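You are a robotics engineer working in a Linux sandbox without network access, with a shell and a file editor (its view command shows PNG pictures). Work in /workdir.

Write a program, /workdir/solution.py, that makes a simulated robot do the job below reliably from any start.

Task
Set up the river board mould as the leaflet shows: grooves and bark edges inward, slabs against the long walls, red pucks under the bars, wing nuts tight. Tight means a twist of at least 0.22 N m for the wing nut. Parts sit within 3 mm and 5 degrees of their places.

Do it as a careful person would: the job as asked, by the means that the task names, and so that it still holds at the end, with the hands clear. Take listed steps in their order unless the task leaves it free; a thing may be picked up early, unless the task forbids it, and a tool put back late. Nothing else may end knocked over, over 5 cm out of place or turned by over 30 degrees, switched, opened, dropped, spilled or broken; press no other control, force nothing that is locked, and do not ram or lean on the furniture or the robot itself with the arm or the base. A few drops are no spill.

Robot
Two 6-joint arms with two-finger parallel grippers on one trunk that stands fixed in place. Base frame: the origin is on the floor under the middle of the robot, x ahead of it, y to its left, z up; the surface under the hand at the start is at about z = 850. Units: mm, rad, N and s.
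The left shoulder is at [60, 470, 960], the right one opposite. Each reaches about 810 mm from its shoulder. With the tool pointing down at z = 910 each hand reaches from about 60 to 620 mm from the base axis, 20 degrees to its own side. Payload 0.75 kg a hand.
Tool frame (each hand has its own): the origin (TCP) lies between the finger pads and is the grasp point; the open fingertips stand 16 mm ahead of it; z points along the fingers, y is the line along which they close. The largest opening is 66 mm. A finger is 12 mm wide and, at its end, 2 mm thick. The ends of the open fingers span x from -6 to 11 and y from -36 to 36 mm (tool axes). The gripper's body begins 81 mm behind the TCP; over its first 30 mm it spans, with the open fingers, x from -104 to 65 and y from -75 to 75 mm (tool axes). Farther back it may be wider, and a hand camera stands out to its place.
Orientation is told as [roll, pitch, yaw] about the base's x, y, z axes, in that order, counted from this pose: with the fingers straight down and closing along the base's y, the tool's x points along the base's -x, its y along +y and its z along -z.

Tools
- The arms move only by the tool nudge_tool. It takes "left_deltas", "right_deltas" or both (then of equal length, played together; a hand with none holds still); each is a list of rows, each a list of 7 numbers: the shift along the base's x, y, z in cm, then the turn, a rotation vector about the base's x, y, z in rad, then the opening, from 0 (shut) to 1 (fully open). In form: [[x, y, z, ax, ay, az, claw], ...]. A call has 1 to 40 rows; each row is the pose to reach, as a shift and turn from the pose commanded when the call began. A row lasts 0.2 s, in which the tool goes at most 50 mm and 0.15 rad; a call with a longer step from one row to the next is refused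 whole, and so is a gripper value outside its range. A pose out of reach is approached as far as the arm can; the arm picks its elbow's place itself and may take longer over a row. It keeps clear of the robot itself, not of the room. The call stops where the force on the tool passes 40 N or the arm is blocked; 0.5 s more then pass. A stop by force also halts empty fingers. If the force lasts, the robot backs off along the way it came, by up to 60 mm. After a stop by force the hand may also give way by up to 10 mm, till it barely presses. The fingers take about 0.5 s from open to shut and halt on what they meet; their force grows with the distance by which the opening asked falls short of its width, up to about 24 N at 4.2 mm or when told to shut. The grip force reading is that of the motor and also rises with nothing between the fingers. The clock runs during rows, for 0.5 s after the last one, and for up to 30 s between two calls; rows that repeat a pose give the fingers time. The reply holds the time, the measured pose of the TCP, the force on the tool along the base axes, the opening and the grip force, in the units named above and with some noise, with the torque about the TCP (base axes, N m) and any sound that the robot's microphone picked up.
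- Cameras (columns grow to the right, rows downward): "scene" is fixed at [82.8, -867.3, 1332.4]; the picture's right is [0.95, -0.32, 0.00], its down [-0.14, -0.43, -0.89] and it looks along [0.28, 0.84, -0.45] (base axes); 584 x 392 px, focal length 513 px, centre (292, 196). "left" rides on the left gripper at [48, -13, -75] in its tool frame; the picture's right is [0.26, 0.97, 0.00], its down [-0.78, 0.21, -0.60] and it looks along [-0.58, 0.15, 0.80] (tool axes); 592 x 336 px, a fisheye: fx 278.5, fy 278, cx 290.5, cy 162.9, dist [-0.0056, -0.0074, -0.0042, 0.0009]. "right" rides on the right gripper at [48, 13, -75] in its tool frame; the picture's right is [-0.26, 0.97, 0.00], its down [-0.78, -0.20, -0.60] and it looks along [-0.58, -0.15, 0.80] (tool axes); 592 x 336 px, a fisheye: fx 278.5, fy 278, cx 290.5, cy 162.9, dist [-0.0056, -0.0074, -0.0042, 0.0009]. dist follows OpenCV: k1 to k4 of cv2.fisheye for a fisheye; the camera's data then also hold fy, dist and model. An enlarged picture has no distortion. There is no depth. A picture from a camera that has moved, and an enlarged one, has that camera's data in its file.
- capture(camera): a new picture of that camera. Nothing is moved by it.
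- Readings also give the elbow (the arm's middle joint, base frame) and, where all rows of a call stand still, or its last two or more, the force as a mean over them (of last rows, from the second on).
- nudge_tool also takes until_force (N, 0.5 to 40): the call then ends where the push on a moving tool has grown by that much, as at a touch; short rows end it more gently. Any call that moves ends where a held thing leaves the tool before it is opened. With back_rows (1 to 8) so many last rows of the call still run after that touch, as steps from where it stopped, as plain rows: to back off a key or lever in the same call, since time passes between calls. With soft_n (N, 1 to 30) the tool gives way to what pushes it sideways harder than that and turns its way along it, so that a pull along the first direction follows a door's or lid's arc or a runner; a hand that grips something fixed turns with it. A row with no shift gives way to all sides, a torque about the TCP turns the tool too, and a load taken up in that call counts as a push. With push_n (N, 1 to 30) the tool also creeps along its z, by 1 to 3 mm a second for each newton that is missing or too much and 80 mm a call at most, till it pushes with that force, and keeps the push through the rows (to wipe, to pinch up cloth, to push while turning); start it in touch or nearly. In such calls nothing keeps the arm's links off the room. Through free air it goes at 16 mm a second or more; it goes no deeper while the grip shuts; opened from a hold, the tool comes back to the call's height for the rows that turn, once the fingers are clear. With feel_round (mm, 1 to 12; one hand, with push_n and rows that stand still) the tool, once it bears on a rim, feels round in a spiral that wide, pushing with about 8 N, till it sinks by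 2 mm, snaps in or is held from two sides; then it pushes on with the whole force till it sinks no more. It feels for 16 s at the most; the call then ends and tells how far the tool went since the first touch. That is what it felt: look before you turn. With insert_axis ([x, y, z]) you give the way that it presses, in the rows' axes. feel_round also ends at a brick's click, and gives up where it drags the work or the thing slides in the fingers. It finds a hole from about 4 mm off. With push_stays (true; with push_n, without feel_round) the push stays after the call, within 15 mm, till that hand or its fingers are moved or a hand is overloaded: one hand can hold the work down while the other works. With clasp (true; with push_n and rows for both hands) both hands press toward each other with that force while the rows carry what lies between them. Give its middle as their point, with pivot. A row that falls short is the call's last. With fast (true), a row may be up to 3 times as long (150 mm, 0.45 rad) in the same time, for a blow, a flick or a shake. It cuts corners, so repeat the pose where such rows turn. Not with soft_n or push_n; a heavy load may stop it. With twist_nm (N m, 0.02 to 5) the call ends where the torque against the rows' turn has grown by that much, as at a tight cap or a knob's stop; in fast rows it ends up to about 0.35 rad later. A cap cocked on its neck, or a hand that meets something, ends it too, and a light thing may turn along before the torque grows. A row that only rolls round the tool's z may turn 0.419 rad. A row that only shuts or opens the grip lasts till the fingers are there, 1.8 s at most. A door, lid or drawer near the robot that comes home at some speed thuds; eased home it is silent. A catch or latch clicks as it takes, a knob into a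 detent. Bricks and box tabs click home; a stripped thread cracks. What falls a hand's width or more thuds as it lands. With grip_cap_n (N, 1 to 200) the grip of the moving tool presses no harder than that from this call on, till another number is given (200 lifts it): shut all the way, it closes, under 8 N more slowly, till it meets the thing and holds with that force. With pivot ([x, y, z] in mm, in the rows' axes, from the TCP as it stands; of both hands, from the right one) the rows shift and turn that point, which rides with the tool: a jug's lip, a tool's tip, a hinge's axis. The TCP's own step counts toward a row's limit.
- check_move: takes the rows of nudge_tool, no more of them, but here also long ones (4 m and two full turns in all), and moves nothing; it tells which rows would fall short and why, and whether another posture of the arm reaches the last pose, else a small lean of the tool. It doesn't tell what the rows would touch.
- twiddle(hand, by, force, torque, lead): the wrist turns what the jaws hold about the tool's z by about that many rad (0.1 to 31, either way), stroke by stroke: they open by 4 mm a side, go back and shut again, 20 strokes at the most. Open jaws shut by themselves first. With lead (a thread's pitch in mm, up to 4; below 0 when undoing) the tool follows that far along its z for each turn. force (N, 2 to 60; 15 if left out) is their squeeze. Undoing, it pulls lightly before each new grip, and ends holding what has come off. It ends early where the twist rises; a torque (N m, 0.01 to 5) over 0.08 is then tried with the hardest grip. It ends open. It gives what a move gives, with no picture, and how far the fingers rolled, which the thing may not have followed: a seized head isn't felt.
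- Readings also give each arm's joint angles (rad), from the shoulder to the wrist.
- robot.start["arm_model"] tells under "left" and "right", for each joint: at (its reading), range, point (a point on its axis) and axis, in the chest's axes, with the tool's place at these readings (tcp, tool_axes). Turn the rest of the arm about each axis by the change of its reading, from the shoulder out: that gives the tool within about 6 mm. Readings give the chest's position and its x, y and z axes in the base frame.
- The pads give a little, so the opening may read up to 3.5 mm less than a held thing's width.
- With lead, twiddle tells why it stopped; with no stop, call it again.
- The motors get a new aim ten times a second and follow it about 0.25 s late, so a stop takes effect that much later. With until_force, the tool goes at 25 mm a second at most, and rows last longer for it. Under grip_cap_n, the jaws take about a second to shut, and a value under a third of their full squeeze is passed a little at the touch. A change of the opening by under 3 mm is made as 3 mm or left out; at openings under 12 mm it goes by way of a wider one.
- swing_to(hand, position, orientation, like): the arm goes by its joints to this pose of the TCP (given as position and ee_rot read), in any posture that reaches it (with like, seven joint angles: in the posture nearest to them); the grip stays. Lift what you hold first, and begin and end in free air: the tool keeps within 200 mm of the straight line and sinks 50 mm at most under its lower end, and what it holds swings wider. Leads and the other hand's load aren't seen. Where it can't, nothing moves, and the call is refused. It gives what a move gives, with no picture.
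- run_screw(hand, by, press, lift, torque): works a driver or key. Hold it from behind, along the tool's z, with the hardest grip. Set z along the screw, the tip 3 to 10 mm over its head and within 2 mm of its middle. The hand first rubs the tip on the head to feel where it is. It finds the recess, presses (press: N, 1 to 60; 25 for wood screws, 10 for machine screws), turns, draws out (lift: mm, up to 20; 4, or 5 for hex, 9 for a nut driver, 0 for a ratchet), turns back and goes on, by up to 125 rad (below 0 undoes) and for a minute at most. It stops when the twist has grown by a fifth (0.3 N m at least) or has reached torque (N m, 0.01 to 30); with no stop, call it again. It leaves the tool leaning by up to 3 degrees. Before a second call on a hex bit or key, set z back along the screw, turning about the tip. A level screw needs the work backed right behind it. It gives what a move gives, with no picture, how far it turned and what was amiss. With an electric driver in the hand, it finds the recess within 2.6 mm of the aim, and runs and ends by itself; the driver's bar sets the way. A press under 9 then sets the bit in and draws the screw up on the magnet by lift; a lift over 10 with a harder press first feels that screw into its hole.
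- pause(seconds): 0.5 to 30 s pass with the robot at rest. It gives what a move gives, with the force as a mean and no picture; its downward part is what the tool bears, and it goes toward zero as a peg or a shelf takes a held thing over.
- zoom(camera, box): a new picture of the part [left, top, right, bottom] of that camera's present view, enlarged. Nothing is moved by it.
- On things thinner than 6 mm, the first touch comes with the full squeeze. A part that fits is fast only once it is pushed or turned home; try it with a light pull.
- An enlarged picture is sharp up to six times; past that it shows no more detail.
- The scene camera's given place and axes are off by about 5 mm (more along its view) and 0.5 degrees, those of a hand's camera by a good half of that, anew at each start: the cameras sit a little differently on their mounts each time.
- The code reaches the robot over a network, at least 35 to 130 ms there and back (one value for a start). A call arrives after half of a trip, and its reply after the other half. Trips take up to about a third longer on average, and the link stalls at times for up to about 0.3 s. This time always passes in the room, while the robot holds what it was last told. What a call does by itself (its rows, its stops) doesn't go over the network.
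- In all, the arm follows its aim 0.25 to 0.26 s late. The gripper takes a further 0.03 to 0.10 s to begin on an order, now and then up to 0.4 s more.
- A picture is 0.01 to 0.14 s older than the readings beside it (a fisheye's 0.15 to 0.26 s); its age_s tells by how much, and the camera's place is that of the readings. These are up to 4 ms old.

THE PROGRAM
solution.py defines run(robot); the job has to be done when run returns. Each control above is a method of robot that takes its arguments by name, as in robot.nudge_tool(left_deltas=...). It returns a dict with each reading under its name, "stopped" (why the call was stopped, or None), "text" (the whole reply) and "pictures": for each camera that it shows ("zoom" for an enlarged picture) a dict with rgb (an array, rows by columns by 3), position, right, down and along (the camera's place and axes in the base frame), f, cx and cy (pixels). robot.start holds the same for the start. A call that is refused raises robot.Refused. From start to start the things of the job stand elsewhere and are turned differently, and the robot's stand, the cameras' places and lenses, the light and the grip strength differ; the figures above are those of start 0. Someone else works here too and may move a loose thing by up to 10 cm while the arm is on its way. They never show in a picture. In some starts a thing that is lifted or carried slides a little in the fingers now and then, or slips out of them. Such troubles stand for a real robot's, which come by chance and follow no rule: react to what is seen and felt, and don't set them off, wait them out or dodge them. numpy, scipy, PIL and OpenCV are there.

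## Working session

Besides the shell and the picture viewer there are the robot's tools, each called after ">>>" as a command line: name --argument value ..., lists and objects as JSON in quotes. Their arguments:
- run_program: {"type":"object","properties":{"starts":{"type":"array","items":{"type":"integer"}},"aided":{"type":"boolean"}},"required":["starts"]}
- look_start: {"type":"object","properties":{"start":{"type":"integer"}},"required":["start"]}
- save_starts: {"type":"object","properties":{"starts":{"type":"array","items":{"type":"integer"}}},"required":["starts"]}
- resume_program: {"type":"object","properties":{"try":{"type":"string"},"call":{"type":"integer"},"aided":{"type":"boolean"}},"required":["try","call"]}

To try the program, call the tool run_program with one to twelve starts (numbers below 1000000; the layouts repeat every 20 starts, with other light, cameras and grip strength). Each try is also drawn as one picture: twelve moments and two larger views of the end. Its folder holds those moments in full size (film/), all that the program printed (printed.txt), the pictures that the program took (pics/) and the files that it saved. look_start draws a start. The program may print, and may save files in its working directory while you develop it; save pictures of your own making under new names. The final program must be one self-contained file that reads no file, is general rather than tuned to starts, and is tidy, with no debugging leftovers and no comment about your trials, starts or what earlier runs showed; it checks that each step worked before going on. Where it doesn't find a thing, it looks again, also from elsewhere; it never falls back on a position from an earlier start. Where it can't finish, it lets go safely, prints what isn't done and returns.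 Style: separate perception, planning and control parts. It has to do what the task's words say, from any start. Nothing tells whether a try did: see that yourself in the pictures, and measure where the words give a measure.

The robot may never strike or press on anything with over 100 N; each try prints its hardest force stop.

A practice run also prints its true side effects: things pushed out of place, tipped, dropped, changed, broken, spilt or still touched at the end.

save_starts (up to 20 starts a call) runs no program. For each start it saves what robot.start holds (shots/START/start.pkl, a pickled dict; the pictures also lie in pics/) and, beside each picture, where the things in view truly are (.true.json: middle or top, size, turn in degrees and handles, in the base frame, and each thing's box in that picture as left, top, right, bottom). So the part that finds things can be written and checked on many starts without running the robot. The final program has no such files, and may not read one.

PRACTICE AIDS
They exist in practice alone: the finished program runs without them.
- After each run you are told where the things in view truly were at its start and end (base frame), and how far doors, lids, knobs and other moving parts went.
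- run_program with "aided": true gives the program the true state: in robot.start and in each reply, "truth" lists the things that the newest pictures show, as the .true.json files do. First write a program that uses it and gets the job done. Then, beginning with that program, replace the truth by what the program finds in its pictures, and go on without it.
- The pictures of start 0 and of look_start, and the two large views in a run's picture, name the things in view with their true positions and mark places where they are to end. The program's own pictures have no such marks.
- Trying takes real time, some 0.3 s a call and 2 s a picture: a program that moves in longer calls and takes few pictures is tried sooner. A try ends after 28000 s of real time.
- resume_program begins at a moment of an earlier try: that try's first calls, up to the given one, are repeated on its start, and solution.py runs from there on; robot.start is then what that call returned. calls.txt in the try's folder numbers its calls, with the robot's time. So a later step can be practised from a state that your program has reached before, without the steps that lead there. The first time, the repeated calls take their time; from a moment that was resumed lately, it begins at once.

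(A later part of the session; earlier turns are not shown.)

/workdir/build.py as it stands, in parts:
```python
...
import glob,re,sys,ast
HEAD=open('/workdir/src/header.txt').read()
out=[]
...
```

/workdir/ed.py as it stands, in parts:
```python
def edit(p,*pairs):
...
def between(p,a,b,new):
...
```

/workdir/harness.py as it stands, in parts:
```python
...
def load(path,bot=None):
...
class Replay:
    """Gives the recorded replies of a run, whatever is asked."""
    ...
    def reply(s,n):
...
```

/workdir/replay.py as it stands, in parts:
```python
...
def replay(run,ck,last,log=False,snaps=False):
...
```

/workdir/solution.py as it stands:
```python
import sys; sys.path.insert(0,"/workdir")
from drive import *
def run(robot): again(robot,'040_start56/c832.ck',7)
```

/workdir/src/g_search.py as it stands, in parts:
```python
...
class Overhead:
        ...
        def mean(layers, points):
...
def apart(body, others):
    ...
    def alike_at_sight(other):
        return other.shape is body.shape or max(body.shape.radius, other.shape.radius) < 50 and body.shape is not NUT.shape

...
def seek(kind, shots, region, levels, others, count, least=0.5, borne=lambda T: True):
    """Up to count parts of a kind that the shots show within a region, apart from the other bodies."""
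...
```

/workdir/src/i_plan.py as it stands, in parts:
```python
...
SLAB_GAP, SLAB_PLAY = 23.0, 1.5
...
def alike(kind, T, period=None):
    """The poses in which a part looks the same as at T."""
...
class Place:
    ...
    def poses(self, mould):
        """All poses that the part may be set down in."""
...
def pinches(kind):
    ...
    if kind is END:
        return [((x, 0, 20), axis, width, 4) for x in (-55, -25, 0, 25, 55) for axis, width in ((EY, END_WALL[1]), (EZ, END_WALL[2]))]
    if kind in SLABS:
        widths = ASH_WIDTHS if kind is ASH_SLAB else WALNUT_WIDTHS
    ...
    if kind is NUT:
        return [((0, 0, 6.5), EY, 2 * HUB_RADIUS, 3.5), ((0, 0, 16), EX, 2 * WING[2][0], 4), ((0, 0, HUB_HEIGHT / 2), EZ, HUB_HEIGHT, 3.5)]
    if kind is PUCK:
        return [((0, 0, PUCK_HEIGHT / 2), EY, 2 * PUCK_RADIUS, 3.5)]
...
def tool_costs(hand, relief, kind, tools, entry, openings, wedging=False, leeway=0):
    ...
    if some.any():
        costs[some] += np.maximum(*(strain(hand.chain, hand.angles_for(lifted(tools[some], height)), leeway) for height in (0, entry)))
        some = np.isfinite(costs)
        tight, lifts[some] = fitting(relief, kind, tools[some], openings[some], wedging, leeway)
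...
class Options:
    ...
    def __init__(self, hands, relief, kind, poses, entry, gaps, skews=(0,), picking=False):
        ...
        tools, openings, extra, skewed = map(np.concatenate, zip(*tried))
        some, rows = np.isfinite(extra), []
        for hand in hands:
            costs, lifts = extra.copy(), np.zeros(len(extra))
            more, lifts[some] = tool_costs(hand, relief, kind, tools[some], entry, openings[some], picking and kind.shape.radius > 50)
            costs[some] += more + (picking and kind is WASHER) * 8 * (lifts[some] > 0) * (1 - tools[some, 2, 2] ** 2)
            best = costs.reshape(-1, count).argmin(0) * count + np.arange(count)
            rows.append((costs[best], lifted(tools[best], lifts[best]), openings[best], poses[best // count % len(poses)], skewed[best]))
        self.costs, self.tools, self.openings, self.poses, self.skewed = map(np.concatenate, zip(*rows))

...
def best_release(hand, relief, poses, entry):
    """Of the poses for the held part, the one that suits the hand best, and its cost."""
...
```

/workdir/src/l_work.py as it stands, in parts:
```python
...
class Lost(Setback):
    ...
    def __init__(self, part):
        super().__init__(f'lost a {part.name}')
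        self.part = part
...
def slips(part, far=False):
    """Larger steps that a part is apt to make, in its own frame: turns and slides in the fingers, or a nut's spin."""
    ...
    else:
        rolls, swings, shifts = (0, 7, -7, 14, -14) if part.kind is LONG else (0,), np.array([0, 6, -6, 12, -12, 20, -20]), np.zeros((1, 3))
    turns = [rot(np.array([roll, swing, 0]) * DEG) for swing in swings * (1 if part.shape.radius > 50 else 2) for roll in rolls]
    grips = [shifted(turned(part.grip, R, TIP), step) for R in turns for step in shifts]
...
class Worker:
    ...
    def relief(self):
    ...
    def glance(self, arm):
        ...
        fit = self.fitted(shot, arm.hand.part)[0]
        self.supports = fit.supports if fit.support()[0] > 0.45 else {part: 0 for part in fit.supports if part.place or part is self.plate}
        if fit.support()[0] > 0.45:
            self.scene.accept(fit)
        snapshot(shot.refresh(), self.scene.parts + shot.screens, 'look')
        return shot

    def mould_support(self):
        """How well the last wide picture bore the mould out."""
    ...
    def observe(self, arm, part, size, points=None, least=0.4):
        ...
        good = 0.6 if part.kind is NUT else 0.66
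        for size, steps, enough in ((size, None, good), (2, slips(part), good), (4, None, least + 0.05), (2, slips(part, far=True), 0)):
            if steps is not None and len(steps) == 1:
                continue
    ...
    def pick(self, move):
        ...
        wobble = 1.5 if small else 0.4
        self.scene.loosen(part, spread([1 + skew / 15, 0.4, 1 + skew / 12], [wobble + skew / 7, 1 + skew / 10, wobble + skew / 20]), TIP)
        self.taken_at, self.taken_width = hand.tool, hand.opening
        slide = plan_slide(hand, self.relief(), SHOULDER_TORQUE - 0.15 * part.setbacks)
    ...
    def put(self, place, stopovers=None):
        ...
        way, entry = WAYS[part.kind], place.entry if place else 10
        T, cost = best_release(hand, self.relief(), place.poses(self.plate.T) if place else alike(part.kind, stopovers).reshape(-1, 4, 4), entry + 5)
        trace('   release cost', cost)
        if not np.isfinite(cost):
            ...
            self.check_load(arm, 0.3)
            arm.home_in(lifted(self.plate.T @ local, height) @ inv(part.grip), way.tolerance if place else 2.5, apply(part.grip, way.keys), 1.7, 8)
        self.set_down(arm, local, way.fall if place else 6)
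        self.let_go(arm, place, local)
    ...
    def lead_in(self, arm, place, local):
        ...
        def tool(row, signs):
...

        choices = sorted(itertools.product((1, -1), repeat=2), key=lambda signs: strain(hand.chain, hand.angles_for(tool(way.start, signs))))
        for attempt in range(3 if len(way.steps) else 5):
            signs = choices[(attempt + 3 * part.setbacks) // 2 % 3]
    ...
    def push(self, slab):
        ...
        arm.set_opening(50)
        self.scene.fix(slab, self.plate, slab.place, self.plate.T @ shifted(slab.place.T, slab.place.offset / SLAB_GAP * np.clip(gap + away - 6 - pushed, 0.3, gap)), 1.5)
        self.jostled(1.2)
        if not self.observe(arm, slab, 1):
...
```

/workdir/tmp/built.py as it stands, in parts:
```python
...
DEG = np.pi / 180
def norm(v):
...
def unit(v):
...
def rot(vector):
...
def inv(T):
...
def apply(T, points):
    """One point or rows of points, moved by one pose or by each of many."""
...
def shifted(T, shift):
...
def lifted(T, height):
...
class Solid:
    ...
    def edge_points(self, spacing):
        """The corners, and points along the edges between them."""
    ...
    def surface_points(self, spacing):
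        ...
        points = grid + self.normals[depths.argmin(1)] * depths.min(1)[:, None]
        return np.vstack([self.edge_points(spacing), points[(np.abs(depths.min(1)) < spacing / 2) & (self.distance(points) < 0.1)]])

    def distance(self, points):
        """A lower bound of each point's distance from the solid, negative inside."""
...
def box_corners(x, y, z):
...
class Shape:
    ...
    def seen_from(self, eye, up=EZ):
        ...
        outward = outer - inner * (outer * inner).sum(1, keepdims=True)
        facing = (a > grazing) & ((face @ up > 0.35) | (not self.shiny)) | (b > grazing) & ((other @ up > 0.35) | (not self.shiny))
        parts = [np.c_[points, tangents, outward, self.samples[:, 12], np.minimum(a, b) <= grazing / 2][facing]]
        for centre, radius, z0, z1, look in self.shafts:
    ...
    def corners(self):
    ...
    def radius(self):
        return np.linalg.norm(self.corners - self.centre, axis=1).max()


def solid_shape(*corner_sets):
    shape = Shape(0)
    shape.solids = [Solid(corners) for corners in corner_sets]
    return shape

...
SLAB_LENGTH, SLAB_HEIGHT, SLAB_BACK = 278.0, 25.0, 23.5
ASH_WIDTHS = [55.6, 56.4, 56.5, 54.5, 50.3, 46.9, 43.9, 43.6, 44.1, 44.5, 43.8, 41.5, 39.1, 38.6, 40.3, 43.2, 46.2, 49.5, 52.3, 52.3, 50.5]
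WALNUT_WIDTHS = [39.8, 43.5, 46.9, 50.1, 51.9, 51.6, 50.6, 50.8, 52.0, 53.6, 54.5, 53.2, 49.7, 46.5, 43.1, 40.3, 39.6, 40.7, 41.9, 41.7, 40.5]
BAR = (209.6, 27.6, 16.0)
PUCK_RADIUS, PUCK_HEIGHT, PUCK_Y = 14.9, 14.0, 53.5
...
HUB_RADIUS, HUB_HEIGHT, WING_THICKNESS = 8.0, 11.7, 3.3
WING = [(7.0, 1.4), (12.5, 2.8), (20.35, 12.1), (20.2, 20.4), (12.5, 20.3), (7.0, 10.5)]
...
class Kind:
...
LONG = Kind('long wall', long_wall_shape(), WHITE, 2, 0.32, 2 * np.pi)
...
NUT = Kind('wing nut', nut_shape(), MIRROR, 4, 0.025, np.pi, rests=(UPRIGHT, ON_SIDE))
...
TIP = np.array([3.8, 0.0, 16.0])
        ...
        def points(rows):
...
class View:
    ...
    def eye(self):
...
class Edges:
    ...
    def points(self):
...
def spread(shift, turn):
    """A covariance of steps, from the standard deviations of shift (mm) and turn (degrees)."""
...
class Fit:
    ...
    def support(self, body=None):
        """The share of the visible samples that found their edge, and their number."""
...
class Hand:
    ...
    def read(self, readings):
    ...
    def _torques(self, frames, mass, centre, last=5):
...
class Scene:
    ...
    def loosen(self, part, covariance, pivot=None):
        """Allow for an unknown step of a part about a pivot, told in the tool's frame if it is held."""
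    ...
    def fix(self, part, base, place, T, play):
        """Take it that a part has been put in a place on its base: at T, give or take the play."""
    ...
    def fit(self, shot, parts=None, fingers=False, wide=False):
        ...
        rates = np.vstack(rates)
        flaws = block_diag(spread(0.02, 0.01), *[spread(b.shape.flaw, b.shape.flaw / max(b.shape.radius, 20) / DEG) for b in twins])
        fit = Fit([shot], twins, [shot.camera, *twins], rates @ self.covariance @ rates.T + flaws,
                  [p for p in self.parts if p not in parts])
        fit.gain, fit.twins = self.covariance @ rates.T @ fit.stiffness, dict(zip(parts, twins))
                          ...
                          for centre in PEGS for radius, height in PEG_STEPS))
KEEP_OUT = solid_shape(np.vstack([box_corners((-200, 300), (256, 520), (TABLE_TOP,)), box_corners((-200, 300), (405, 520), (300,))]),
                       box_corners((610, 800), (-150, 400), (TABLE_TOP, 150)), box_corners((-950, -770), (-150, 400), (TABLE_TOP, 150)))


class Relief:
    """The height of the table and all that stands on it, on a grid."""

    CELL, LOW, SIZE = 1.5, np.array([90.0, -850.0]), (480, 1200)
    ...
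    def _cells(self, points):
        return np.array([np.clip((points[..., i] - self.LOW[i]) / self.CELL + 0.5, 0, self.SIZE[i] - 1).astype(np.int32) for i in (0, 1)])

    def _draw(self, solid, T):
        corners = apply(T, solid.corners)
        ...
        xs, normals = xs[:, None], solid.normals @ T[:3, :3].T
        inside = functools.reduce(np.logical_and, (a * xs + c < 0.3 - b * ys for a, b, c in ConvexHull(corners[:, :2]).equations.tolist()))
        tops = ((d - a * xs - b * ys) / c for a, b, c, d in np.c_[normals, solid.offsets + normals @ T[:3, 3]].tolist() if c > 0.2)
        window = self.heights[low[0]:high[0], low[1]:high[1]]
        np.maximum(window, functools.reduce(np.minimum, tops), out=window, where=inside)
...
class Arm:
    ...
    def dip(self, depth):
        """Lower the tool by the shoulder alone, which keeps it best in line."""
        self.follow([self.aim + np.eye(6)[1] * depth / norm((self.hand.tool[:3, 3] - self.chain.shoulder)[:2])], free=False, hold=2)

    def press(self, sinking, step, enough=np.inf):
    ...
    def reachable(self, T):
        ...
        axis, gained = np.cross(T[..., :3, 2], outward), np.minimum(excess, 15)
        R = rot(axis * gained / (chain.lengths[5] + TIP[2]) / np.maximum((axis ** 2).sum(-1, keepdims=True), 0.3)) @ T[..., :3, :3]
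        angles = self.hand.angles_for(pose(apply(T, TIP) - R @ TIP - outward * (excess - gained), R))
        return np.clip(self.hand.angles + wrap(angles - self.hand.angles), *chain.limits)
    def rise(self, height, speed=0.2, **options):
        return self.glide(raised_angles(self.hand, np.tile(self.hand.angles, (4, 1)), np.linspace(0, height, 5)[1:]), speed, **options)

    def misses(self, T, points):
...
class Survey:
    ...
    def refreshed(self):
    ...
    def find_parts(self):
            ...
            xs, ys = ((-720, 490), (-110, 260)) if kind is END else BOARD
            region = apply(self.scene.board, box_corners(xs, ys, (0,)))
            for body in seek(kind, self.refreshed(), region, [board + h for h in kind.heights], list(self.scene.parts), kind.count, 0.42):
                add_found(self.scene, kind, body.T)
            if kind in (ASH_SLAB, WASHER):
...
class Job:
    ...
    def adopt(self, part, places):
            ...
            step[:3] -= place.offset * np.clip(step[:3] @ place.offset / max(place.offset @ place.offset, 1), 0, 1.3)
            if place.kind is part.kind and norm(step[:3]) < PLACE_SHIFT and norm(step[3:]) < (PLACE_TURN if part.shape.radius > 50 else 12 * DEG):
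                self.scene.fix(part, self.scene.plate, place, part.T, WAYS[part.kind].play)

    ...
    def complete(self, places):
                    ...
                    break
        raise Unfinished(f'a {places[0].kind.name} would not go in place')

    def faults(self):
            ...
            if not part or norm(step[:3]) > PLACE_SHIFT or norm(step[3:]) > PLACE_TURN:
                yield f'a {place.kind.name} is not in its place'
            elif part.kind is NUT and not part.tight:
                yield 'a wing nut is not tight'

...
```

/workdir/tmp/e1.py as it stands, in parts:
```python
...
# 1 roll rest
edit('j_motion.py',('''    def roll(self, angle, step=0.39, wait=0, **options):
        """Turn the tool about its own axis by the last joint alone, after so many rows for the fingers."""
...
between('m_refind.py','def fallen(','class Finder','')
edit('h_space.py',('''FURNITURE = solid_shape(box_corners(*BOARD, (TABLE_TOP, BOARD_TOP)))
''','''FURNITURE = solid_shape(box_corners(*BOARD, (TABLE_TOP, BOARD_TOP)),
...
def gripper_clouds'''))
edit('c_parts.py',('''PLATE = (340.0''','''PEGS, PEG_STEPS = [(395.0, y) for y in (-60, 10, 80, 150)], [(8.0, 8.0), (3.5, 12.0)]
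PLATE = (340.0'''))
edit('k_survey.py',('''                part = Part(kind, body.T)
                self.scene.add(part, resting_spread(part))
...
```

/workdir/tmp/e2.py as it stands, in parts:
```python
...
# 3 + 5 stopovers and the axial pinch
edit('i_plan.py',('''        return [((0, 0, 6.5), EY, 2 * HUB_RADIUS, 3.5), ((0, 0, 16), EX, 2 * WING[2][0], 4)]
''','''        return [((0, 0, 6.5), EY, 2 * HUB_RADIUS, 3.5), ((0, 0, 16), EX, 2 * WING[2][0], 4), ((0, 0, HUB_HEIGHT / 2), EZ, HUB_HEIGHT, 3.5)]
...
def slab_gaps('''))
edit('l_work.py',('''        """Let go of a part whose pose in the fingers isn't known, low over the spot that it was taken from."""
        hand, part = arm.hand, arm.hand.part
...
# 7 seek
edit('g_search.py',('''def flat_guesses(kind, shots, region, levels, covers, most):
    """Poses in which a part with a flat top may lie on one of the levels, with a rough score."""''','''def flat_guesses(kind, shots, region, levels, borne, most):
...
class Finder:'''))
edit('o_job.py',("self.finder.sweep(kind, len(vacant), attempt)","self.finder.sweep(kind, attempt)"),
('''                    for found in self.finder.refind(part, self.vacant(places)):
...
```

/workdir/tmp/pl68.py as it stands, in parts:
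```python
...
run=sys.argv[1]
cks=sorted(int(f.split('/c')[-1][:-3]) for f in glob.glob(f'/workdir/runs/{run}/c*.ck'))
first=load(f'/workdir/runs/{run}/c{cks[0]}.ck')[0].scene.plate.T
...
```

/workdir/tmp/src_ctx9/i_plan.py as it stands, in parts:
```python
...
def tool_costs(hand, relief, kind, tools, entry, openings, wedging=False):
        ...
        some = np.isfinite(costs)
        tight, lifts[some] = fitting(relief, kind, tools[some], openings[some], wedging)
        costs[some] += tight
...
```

```bash
cd /workdir; cp -r src tmp/src_ctx13a; cat > tmp/e3.py <<'EOF'
import sys,re,glob; sys.path.insert(0,'/workdir')
from ed import *
edit('b_shapes.py',('''        return np.vstack([self.edge_points(spacing), points[(np.abs(depths.min(1)) < spacing / 2) & (self.distance(points) < 0.1)]])
''','''        on_face = (np.abs(depths.min(1)) < spacing / 2) & (self.distance(points) < 0.1)
        return np.vstack([self.edge_points(spacing), points[on_face]])
'''),('''        facing = (a > grazing) & ((face @ up > 0.35) | (not self.shiny)) | (b > grazing) & ((other @ up > 0.35) | (not self.shiny))
''','''        least_up = 0.35 if self.shiny else -np.inf
        facing = (a > grazing) & (face @ up > least_up) | (b > grazing) & (other @ up > least_up)
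'''),('''        return np.linalg.norm(self.corners - self.centre, axis=1).max()

''','''        return np.linalg.norm(self.corners - self.centre, axis=1).max()

    @property
    def big(self):
        return bool(self.radius > 100 / 2)

'''))
edit('c_parts.py',('43.8, 41.5, 39.1, 38.6','43.8,\n              41.5, 39.1, 38.6'),('54.5, 53.2, 49.7','54.5,\n                 53.2, 49.7'))
edit('f_scene.py',('''        return self._torques(frames, 0.8, points[..., 1:3, :].mean(-2), 1) + self._torques(frames, 0.8, points[..., 2:5:2, :].mean(-2), 2) \\
            + self._torques(frames, 0.9, apply(T, (-10, 0, -110)))
''','''        upper_arm, forearm = points[..., 1:3, :].mean(-2), points[..., 2:5:2, :].mean(-2)
        return self._torques(frames, 0.8, upper_arm, 1) + self._torques(frames, 0.8, forearm, 2) \\
            + self._torques(frames, 0.9, apply(T, (-10, 0, -110)))
'''),('''        flaws = block_diag(spread(0.02, 0.01), *[spread(b.shape.flaw, b.shape.flaw / max(b.shape.radius, 20) / DEG) for b in twins])
''','''        flaws = block_diag(spread(0.02, 0.01),
                           *[spread(b.shape.flaw, b.shape.flaw / max(b.shape.radius, 20) / DEG) for b in twins])
'''))
between('h_space.py','KEEP_OUT = ','class Relief','''KEEP_OUT = solid_shape(np.vstack([box_corners((-200, 300), (256, 520), (TABLE_TOP,)),
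                                  box_corners((-200, 300), (405, 520), (300,))]),
                       box_corners((610, 800), (-150, 400), (TABLE_TOP, 150)),
                       box_corners((-950, -770), (-150, 400), (TABLE_TOP, 150)))


''')
edit('h_space.py',('''        return np.array([np.clip((points[..., i] - self.LOW[i]) / self.CELL + 0.5, 0, self.SIZE[i] - 1).astype(np.int32) for i in (0, 1)])
''','''        return np.array([np.clip((points[..., i] - self.LOW[i]) / self.CELL + 0.5, 0, self.SIZE[i] - 1).astype(np.int32)
                         for i in (0, 1)])
'''),('''        inside = functools.reduce(np.logical_and, (a * xs + c < 0.3 - b * ys for a, b, c in ConvexHull(corners[:, :2]).equations.tolist()))
        tops = ((d - a * xs - b * ys) / c for a, b, c, d in np.c_[normals, solid.offsets + normals @ T[:3, 3]].tolist() if c > 0.2)
''','''        sides, planes = ConvexHull(corners[:, :2]).equations, np.c_[normals, solid.offsets + normals @ T[:3, 3]]
        inside = functools.reduce(np.logical_and, (a * xs + c < 0.3 - b * ys for a, b, c in sides.tolist()))
        tops = ((d - a * xs - b * ys) / c for a, b, c, d in planes.tolist() if c > 0.2)
'''))
edit('i_plan.py',("for x in (-55, -25, 0, 25, 55) for axis, width","for x in (-55, -25, 0, 25, 55)\n                for axis, width"),
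("2 * WING[2][0], 4), ((0, 0, HUB_HEIGHT / 2)","2 * WING[2][0], 4),\n                ((0, 0, HUB_HEIGHT / 2)"),
("height)), leeway) for height in (0, entry)))","height)), leeway)\n                                    for height in (0, entry)))"),
('''        some, rows = np.isfinite(extra), []
''','''        some, wedging, rows = np.isfinite(extra), picking and kind.shape.big, []
'''),("openings[some], picking and kind.shape.radius > 50)","openings[some], wedging)"),
('''            rows.append((costs[best], lifted(tools[best], lifts[best]), openings[best], poses[best // count % len(poses)], skewed[best]))
''','''            chosen = poses[best // count % len(poses)]
            rows.append((costs[best], lifted(tools[best], lifts[best]), openings[best], chosen, skewed[best]))
'''))
edit('j_motion.py',('''        self.follow([self.aim + np.eye(6)[1] * depth / norm((self.hand.tool[:3, 3] - self.chain.shoulder)[:2])], free=False, hold=2)
''','''        reach = norm((self.hand.tool[:3, 3] - self.chain.shoulder)[:2])
        self.follow([self.aim + np.eye(6)[1] * depth / reach], free=False, hold=2)
'''),('''        R = rot(axis * gained / (chain.lengths[5] + TIP[2]) / np.maximum((axis ** 2).sum(-1, keepdims=True), 0.3)) @ T[..., :3, :3]
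''','''        leverage = (chain.lengths[5] + TIP[2]) * np.maximum((axis ** 2).sum(-1, keepdims=True), 0.3)
        R = rot(axis * gained / leverage) @ T[..., :3, :3]
'''),('''        return self.glide(raised_angles(self.hand, np.tile(self.hand.angles, (4, 1)), np.linspace(0, height, 5)[1:]), speed, **options)
''','''        path = raised_angles(self.hand, np.tile(self.hand.angles, (4, 1)), np.linspace(0, height, 5)[1:])
        return self.glide(path, speed, **options)
'''))
edit('k_survey.py',('''            region = apply(self.scene.board, box_corners(xs, ys, (0,)))
            for body in seek(kind, self.refreshed(), region, [board + h for h in kind.heights], list(self.scene.parts), kind.count, 0.42):
''','''            region, levels = apply(self.scene.board, box_corners(xs, ys, (0,))), [board + h for h in kind.heights]
            for body in seek(kind, self.refreshed(), region, levels, list(self.scene.parts), kind.count, 0.42):
'''))
edit('l_work.py',('''        rolls, swings, shifts = (0, 7, -7, 14, -14) if part.kind is LONG else (0,), np.array([0, 6, -6, 12, -12, 20, -20]), np.zeros((1, 3))
''','''        rolls = (0, 7, -7, 14, -14) if part.kind is LONG else (0,)
        swings, shifts = np.array([0, 6, -6, 12, -12, 20, -20]), np.zeros((1, 3))
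'''),('''        self.supports = fit.supports if fit.support()[0] > 0.45 else {part: 0 for part in fit.supports if part.place or part is self.plate}
        if fit.support()[0] > 0.45:
            self.scene.accept(fit)
''','''        if fit.support()[0] > 0.45:
            self.supports = fit.supports
            self.scene.accept(fit)
        else:
            self.supports = {part: 0 for part in fit.supports if part.place or part is self.plate}
'''),('''        for size, steps, enough in ((size, None, good), (2, slips(part), good), (4, None, least + 0.05), (2, slips(part, far=True), 0)):
''','''        stages = (size, None, good), (2, slips(part), good), (4, None, least + 0.05), (2, slips(part, far=True), 0)
        for size, steps, enough in stages:
'''),('''        self.scene.loosen(part, spread([1 + skew / 15, 0.4, 1 + skew / 12], [wobble + skew / 7, 1 + skew / 10, wobble + skew / 20]), TIP)
''','''        shifts, turns = [1 + skew / 15, 0.4, 1 + skew / 12], [wobble + skew / 7, 1 + skew / 10, wobble + skew / 20]
        self.scene.loosen(part, spread(shifts, turns), TIP)
'''),('''        T, cost = best_release(hand, self.relief(), place.poses(self.plate.T) if place else alike(part.kind, stopovers).reshape(-1, 4, 4), entry + 5)
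''','''        poses = place.poses(self.plate.T) if place else alike(part.kind, stopovers).reshape(-1, 4, 4)
        T, cost = best_release(hand, self.relief(), poses, entry + 5)
'''),('''            arm.home_in(lifted(self.plate.T @ local, height) @ inv(part.grip), way.tolerance if place else 2.5, apply(part.grip, way.keys), 1.7, 8)
''','''            tool = lifted(self.plate.T @ local, height) @ inv(part.grip)
            arm.home_in(tool, way.tolerance if place else 2.5, apply(part.grip, way.keys), 1.7, 8)
'''),('''repeat=2), key=lambda signs: strain''','''repeat=2),
                         key=lambda signs: strain'''),
('''        self.scene.fix(slab, self.plate, slab.place, self.plate.T @ shifted(slab.place.T, slab.place.offset / SLAB_GAP * np.clip(gap + away - 6 - pushed, 0.3, gap)), 1.5)
''','''        left = np.clip(gap + away - 6 - pushed, 0.3, gap)
        self.scene.fix(slab, self.plate, slab.place, self.plate.T @ shifted(slab.place.T, unit(slab.place.offset) * left), 1.5)
'''),("f'lost a {part.name}'","f'lost sight of the {part.name}'"))
edit('o_job.py',('''            if place.kind is part.kind and norm(step[:3]) < PLACE_SHIFT and norm(step[3:]) < (PLACE_TURN if part.shape.radius > 50 else 12 * DEG):
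''','''            most_turn = PLACE_TURN if part.shape.big else 12 * DEG
            if place.kind is part.kind and norm(step[:3]) < PLACE_SHIFT and norm(step[3:]) < most_turn:
'''),("f'a {places[0].kind.name} would not go in place'","f'the {places[0].kind.name} would not go in place'"),
("f'a {place.kind.name} is not in its place'","f'{place.kind.name} not in its place'"),("'a wing nut is not tight'","'wing nut not tight'"))
edit('g_search.py',("max(body.shape.radius, other.shape.radius) < 50 and body.shape is not NUT.shape","not (body.shape.big or other.shape.big or body.shape is NUT.shape)"))
for f in glob.glob('/workdir/src/[a-o]_*.py'):
    s=open(f).read()
    s=re.sub(r'(\w+(?:\.\w+)*)\.radius > 50',r'\1.big',s); s=re.sub(r'(\w+(?:\.\w+)*)\.radius < 50',r'not \1.big',s); s=s.replace('100 / 2)','50)')
    open(f,'w').write(s)
EOF
python3 tmp/e3.py; grep -n "\.big\|radius [<>]" src/*.py | cut -c1-170; python3 build.py tmp/built.py; python3 lint.py tmp/built.py | grep -v "unused local"
```

```text
src/b_shapes.py:127:        grazing = 0.008 if self.big else 0.1
src/b_shapes.py:164:        return bool(self.radius > 50)
src/g_search.py:166:    cell = 2.5 if kind.shape.big else 1.5
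src/g_search.py:211:        return other.shape is body.shape or not (body.shape.big or other.shape.big or body.shape is NUT.shape)
src/h_space.py:170:    reach = np.linspace(-1, 1, 7) * (60 if hand.part.shape.big else 30)
src/i_plan.py:57:    return step * [1, 1, 1, 1, 1, part.shape.big]
src/i_plan.py:159:        some, wedging, rows = np.isfinite(extra), picking and kind.shape.big, []
src/i_plan.py:187:    rests, big = [UPRIGHT], kind.shape.big
src/l_work.py:30:        turns = [0.4 if part.kind is LONG else 0.1, 1.5 if part.shape.big else 3, 0.1]
src/l_work.py:44:    turns = [rot(np.array([roll, swing, 0]) * DEG) for swing in swings * (1 if part.shape.big else 2) for roll in rolls]
src/l_work.py:63:            elif part.place and part.shape.big:
src/l_work.py:103:                        if part is self.plate or part.place and part.shape.big] or [1])
src/l_work.py:183:        small = not part.shape.big
src/l_work.py:356:            T = T if part.shape.big else pose(T[:3, 3], part.T[:3, :3])
src/l_work.py:372:        tool = lifted(self.taken_at, 3 if part.shape.big else 9)
src/m_refind.py:112:        shots, distance = [], 330 if kind.shape.big else 260
src/o_job.py:40:            most_turn = PLACE_TURN if part.shape.big else 12 * DEG
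3023 lines
longest line 130 over 130: 0
```

```bash
cd /workdir; python3 - <<'EOF'
import sys; sys.path.insert(0,'/workdir')
from ed import *
edit('b_shapes.py',('''    def big(self):
''','''    def big(self):
        """Whether it is one of the long things, as against pucks, washers and nuts."""
'''))
EOF
grep -n "class Replay" -A32 harness.py; ls runs/041_start56 | head -30
```

```text
51:class Replay:
52-    """Gives the recorded replies of a run, whatever is asked."""
53-    class Refused(Exception): pass
54-    class End(BaseException): pass
55-    def __init__(s,run,last=10**9):
56-        s.replies={}; s.end=last
57-        with open(f'/workdir/runs/{run}/replies.pk','rb') as f:
58-            while True:
59-                try: n,name,r=pickle.load(f)
60-                except EOFError: break
61-                s.replies[n]=(name,r)
62-    def reply(s,n):
63-        r=s.replies[n][1]
64-        return {**r,'pictures':{c:{**p,'rgb':cv2.imdecode(p['rgb'],-1)} for c,p in r['pictures'].items()}}
65-    def __getattr__(s,name):
66-        def call(**k):
67-            L.calls+=1
68-            if L.calls>s.end or L.calls not in s.replies or s.replies[L.calls][0]!=name: raise Replay.End(L.calls,name)
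69-            L.clock=s.replies[L.calls][1].get('clock',L.clock)
70-            return s.reply(L.calls)
71-        return call
c832.ck
c850.ck
c871.ck
c894.ck
c952.ck
calls.txt
film
film.png
log.txt
pics
printed.txt
rec.txt
replies.pk
snap
solution.py
```

```bash
cd /workdir; sed -n 1,50p harness.py; cat > tmp/resurvey.py <<'EOF'
import sys; sys.path.insert(0,'/workdir')
from replay import *
import json
np.set_printoptions(precision=1,suppress=True,linewidth=170)
for run in sys.argv[1:]:
    s=int(run.split('start')[1]); bot=Replay(run); L.calls=0
    bot.start=bot.reply(0) if 0 in bot.replies else None
    L.out=open(os.devnull,'w'); L.rec=lambda a:None; L.snap=lambda *a,**k:None; L.t0=t=time.time()
    job=Job(bot); job.begin()
    cks=sorted(glob.glob(f'/workdir/runs/{run}/c*.ck'),key=lambda f:int(f.split('/c')[-1][:-3])); old,_,_=load(cks[0],None)
    print(run,len(job.scene.parts),len(old.scene.parts),round(time.time()-t), 'plate', job.scene.plate.at-old.scene.plate.at)
    for p in job.scene.parts:
        c=apply(p.T,p.shape.centre); d=min([norm(apply(q.T,q.shape.centre)-c) for q in old.scene.parts if q.kind is p.kind] or [999])
        if d>2: print('   ',p.name,c,round(d,1))
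EOF
python3 tmp/resurvey.py 040_start56 040_start61 2>&1 | tail -20
```

```text
"""Development harness: logging, call counting, checkpoints."""
import sys,os,time,pickle,copyreg,io,glob
sys.path[:0]=['/workdir',os.environ.get('SRC','/workdir/src')]
import devlog; from devlog import L,trace
import c_parts, numpy as np, cv2
KINDS={k.name:k for k in vars(c_parts).values() if isinstance(k,c_parts.Kind)}
class Bot:
    def __init__(s,robot):
        s.r=robot; s.start=robot.start; s.Refused=robot.Refused; s.last=robot.start
        L.out=open('log.txt','w'); L.t0=time.time(); L.snap=snap; L.rec=rec; L.ck=save; os.makedirs('snap',exist_ok=True)
    def __getattr__(s,name):
        f=getattr(s.r,name)
        def call(**k):
            r=f(**k); L.calls+=1; L.clock=r.get('clock',L.clock); s.last=r
            if name=='zoom': L.pics+=1
            with open('replies.pk','ab') as g: pickle.dump((L.calls,name,{**r,'pictures':{c:{**p,'rgb':cv2.imencode('.png',p['rgb'])[1]} for c,p in r.get('pictures',{}).items()}}),g)
            if r.get('stopped'): trace('STOPPED',name,r['stopped'])
            t=r.get('text','')
            for w in ('sound','heard','thud','click','crack'):
                if w in t: trace('SOUND',[l for l in t.split('\n') if w in l][0][:200]); break
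            return r
        return call
class P(pickle.Pickler):
    def persistent_id(s,o):
        if isinstance(o,(Bot,Replay)): return 'bot'
        if isinstance(o,c_parts.Kind) and o.name in KINDS: return 'kind:'+o.name
        for k in KINDS.values():
            if o is k.shape: return 'shape:'+k.name
    def reducer_override(s,o):
        if isinstance(o,np.ndarray) and o.ndim==3 and o.shape[0]>300 and o.dtype==np.float32:
            return (unpack,(cv2.imencode('.png',np.clip(o*256,0,65535).astype(np.uint16))[1].tobytes(),))
        return NotImplemented
def unpack(b): return cv2.imdecode(np.frombuffer(b,np.uint8),-1).astype(np.float32)/256
def save(name,obj):
    with open(f'{name}.ck','wb') as f: P(f).dump((L.calls,obj))
    trace('CK',name,'call',L.calls)
def load(path,bot=None):
    class U(pickle.Unpickler):
        def persistent_load(s,p):
            if p=='bot': return bot
            a,b=p.split(':'); return KINDS[b] if a=='kind' else KINDS[b].shape
    L.calls,obj=U(open(path,'rb')).load(); return obj
def snap(shot,bodies,label='',others=()):
    from viz import draw
    im=draw(shot,list(bodies),list(others),label=f'{L.calls} {label}')
    cv2.imwrite(f'snap/{L.calls:04d}_{label.replace(" ","_")}.jpg',im,[cv2.IMWRITE_JPEG_QUALITY,90])
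def rec(a):
    n=a.hand.name; r=a.reply
    with open('rec.txt','a') as f: print(L.calls,L.clock,int(n=='right'),*np.r_[a.command,a.hand.angles,a.bias,r[n+'_force'],r[n+'_moment'],a.hand.load_torques(a.hand.angles)*a.bearing].round(5),file=f)

Traceback (most recent call last):
  File "/workdir/tmp/resurvey.py", line 9, in <module>
    job=Job(bot); job.begin()
  File "/workdir/src/o_job.py", line 16, in __init__
    self.robot, self.scene, self.steps = robot, Scene(robot.start), leaflet()
                                                ~~~~~^^^^^^^^^^^^^
  File "/workdir/src/f_scene.py", line 125, in __init__
    self.hands = [Hand(start, name) for name in ('left', 'right')]
                  ~~~~^^^^^^^^^^^^^
  File "/workdir/src/f_scene.py", line 17, in __init__
    self.name, self.chain = name, Chain(start, name)
                                  ~~~~~^^^^^^^^^^^^^
  File "/workdir/src/e_arm.py", line 38, in __init__
    model, self.hand = start['arm_model'][hand], hand
                       ~~~~~^^^^^^^^^^^^^
TypeError: 'NoneType' object is not subscriptable
```

```bash
cd /workdir; ls shots | tr '\n' ' '; ls runs/040_start56/pics | head -5; ls runs/040_start56
```

```text
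0 1 10 11 12 13 14 15 16 17 18 19 2 3 4 5 6 7 8 9 000_left.json
000_left.png
000_right.json
000_right.png
000_scene.json
c1002.ck
c1010.ck
c1016.ck
c129.ck
c148.ck
c183.ck
c191.ck
c221.ck
c231.ck
c241.ck
c271.ck
c287.ck
c310.ck
c331.ck
c350.ck
c368.ck
c391.ck
c415.ck
c43.ck
c434.ck
c458.ck
c486.ck
c515.ck
c546.ck
c577.ck
c605.ck
c655.ck
c68.ck
c682.ck
c739.ck
c764.ck
c814.ck
c818.ck
c832.ck
c840.ck
c846.ck
c854.ck
c860.ck
c868.ck
c874.ck
c882.ck
c888.ck
c896.ck
c902.ck
c910.ck
c916.ck
c925.ck
c931.ck
c940.ck
c946.ck
c95.ck
c954.ck
c960.ck
c968.ck
c974.ck
c982.ck
c988.ck
c996.ck
calls.txt
film
film.png
log.txt
pics
printed.txt
rec.txt
replies.pk
snap
solution.py
```

>>> save_starts --starts '[56,61]'

```text
shots/56: start.pkl, pics/000_scene.true.json, pics/000_right.true.json, pics/000_left.true.json
shots/61: start.pkl, pics/000_scene.true.json, pics/000_right.true.json, pics/000_left.true.json
```

```bash
cd /workdir; sed -i "s/bot.start=bot.reply(0) if 0 in bot.replies else None/bot.start=pickle.load(open(f'\/workdir\/shots\/{s}\/start.pkl','rb'))/" tmp/resurvey.py; python3 tmp/resurvey.py 040_start56 040_start61 2>&1 | tail -20; cat > tmp/t.py <<'EOF'
import sys; sys.path.insert(0,'/workdir')
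from replay import *
job=replay('041_start56',832,961)
print(list(job.faults()))
EOF
python3 tmp/t.py
```

```text
040_start56 21 21 37 plate [ 0.1 -0.2  0. ]
040_start61 21 21 32 plate [ 0.2 -0.   0. ]
    end wall [574.2 569.5 882. ] 10.8
[]
```

```bash
cd /workdir; cp tmp/stub.py solution.py; cat solution.py; rm -rf tmp/src_ctx13a; cp -r src tmp/src_ctx13a; df -h /workdir | tail -1
```

```text
import sys; sys.path.insert(0,"/workdir")
from drive import *
def run(robot): fresh(robot,7)
/dev/vda        252G   13G   69G  16% /
```

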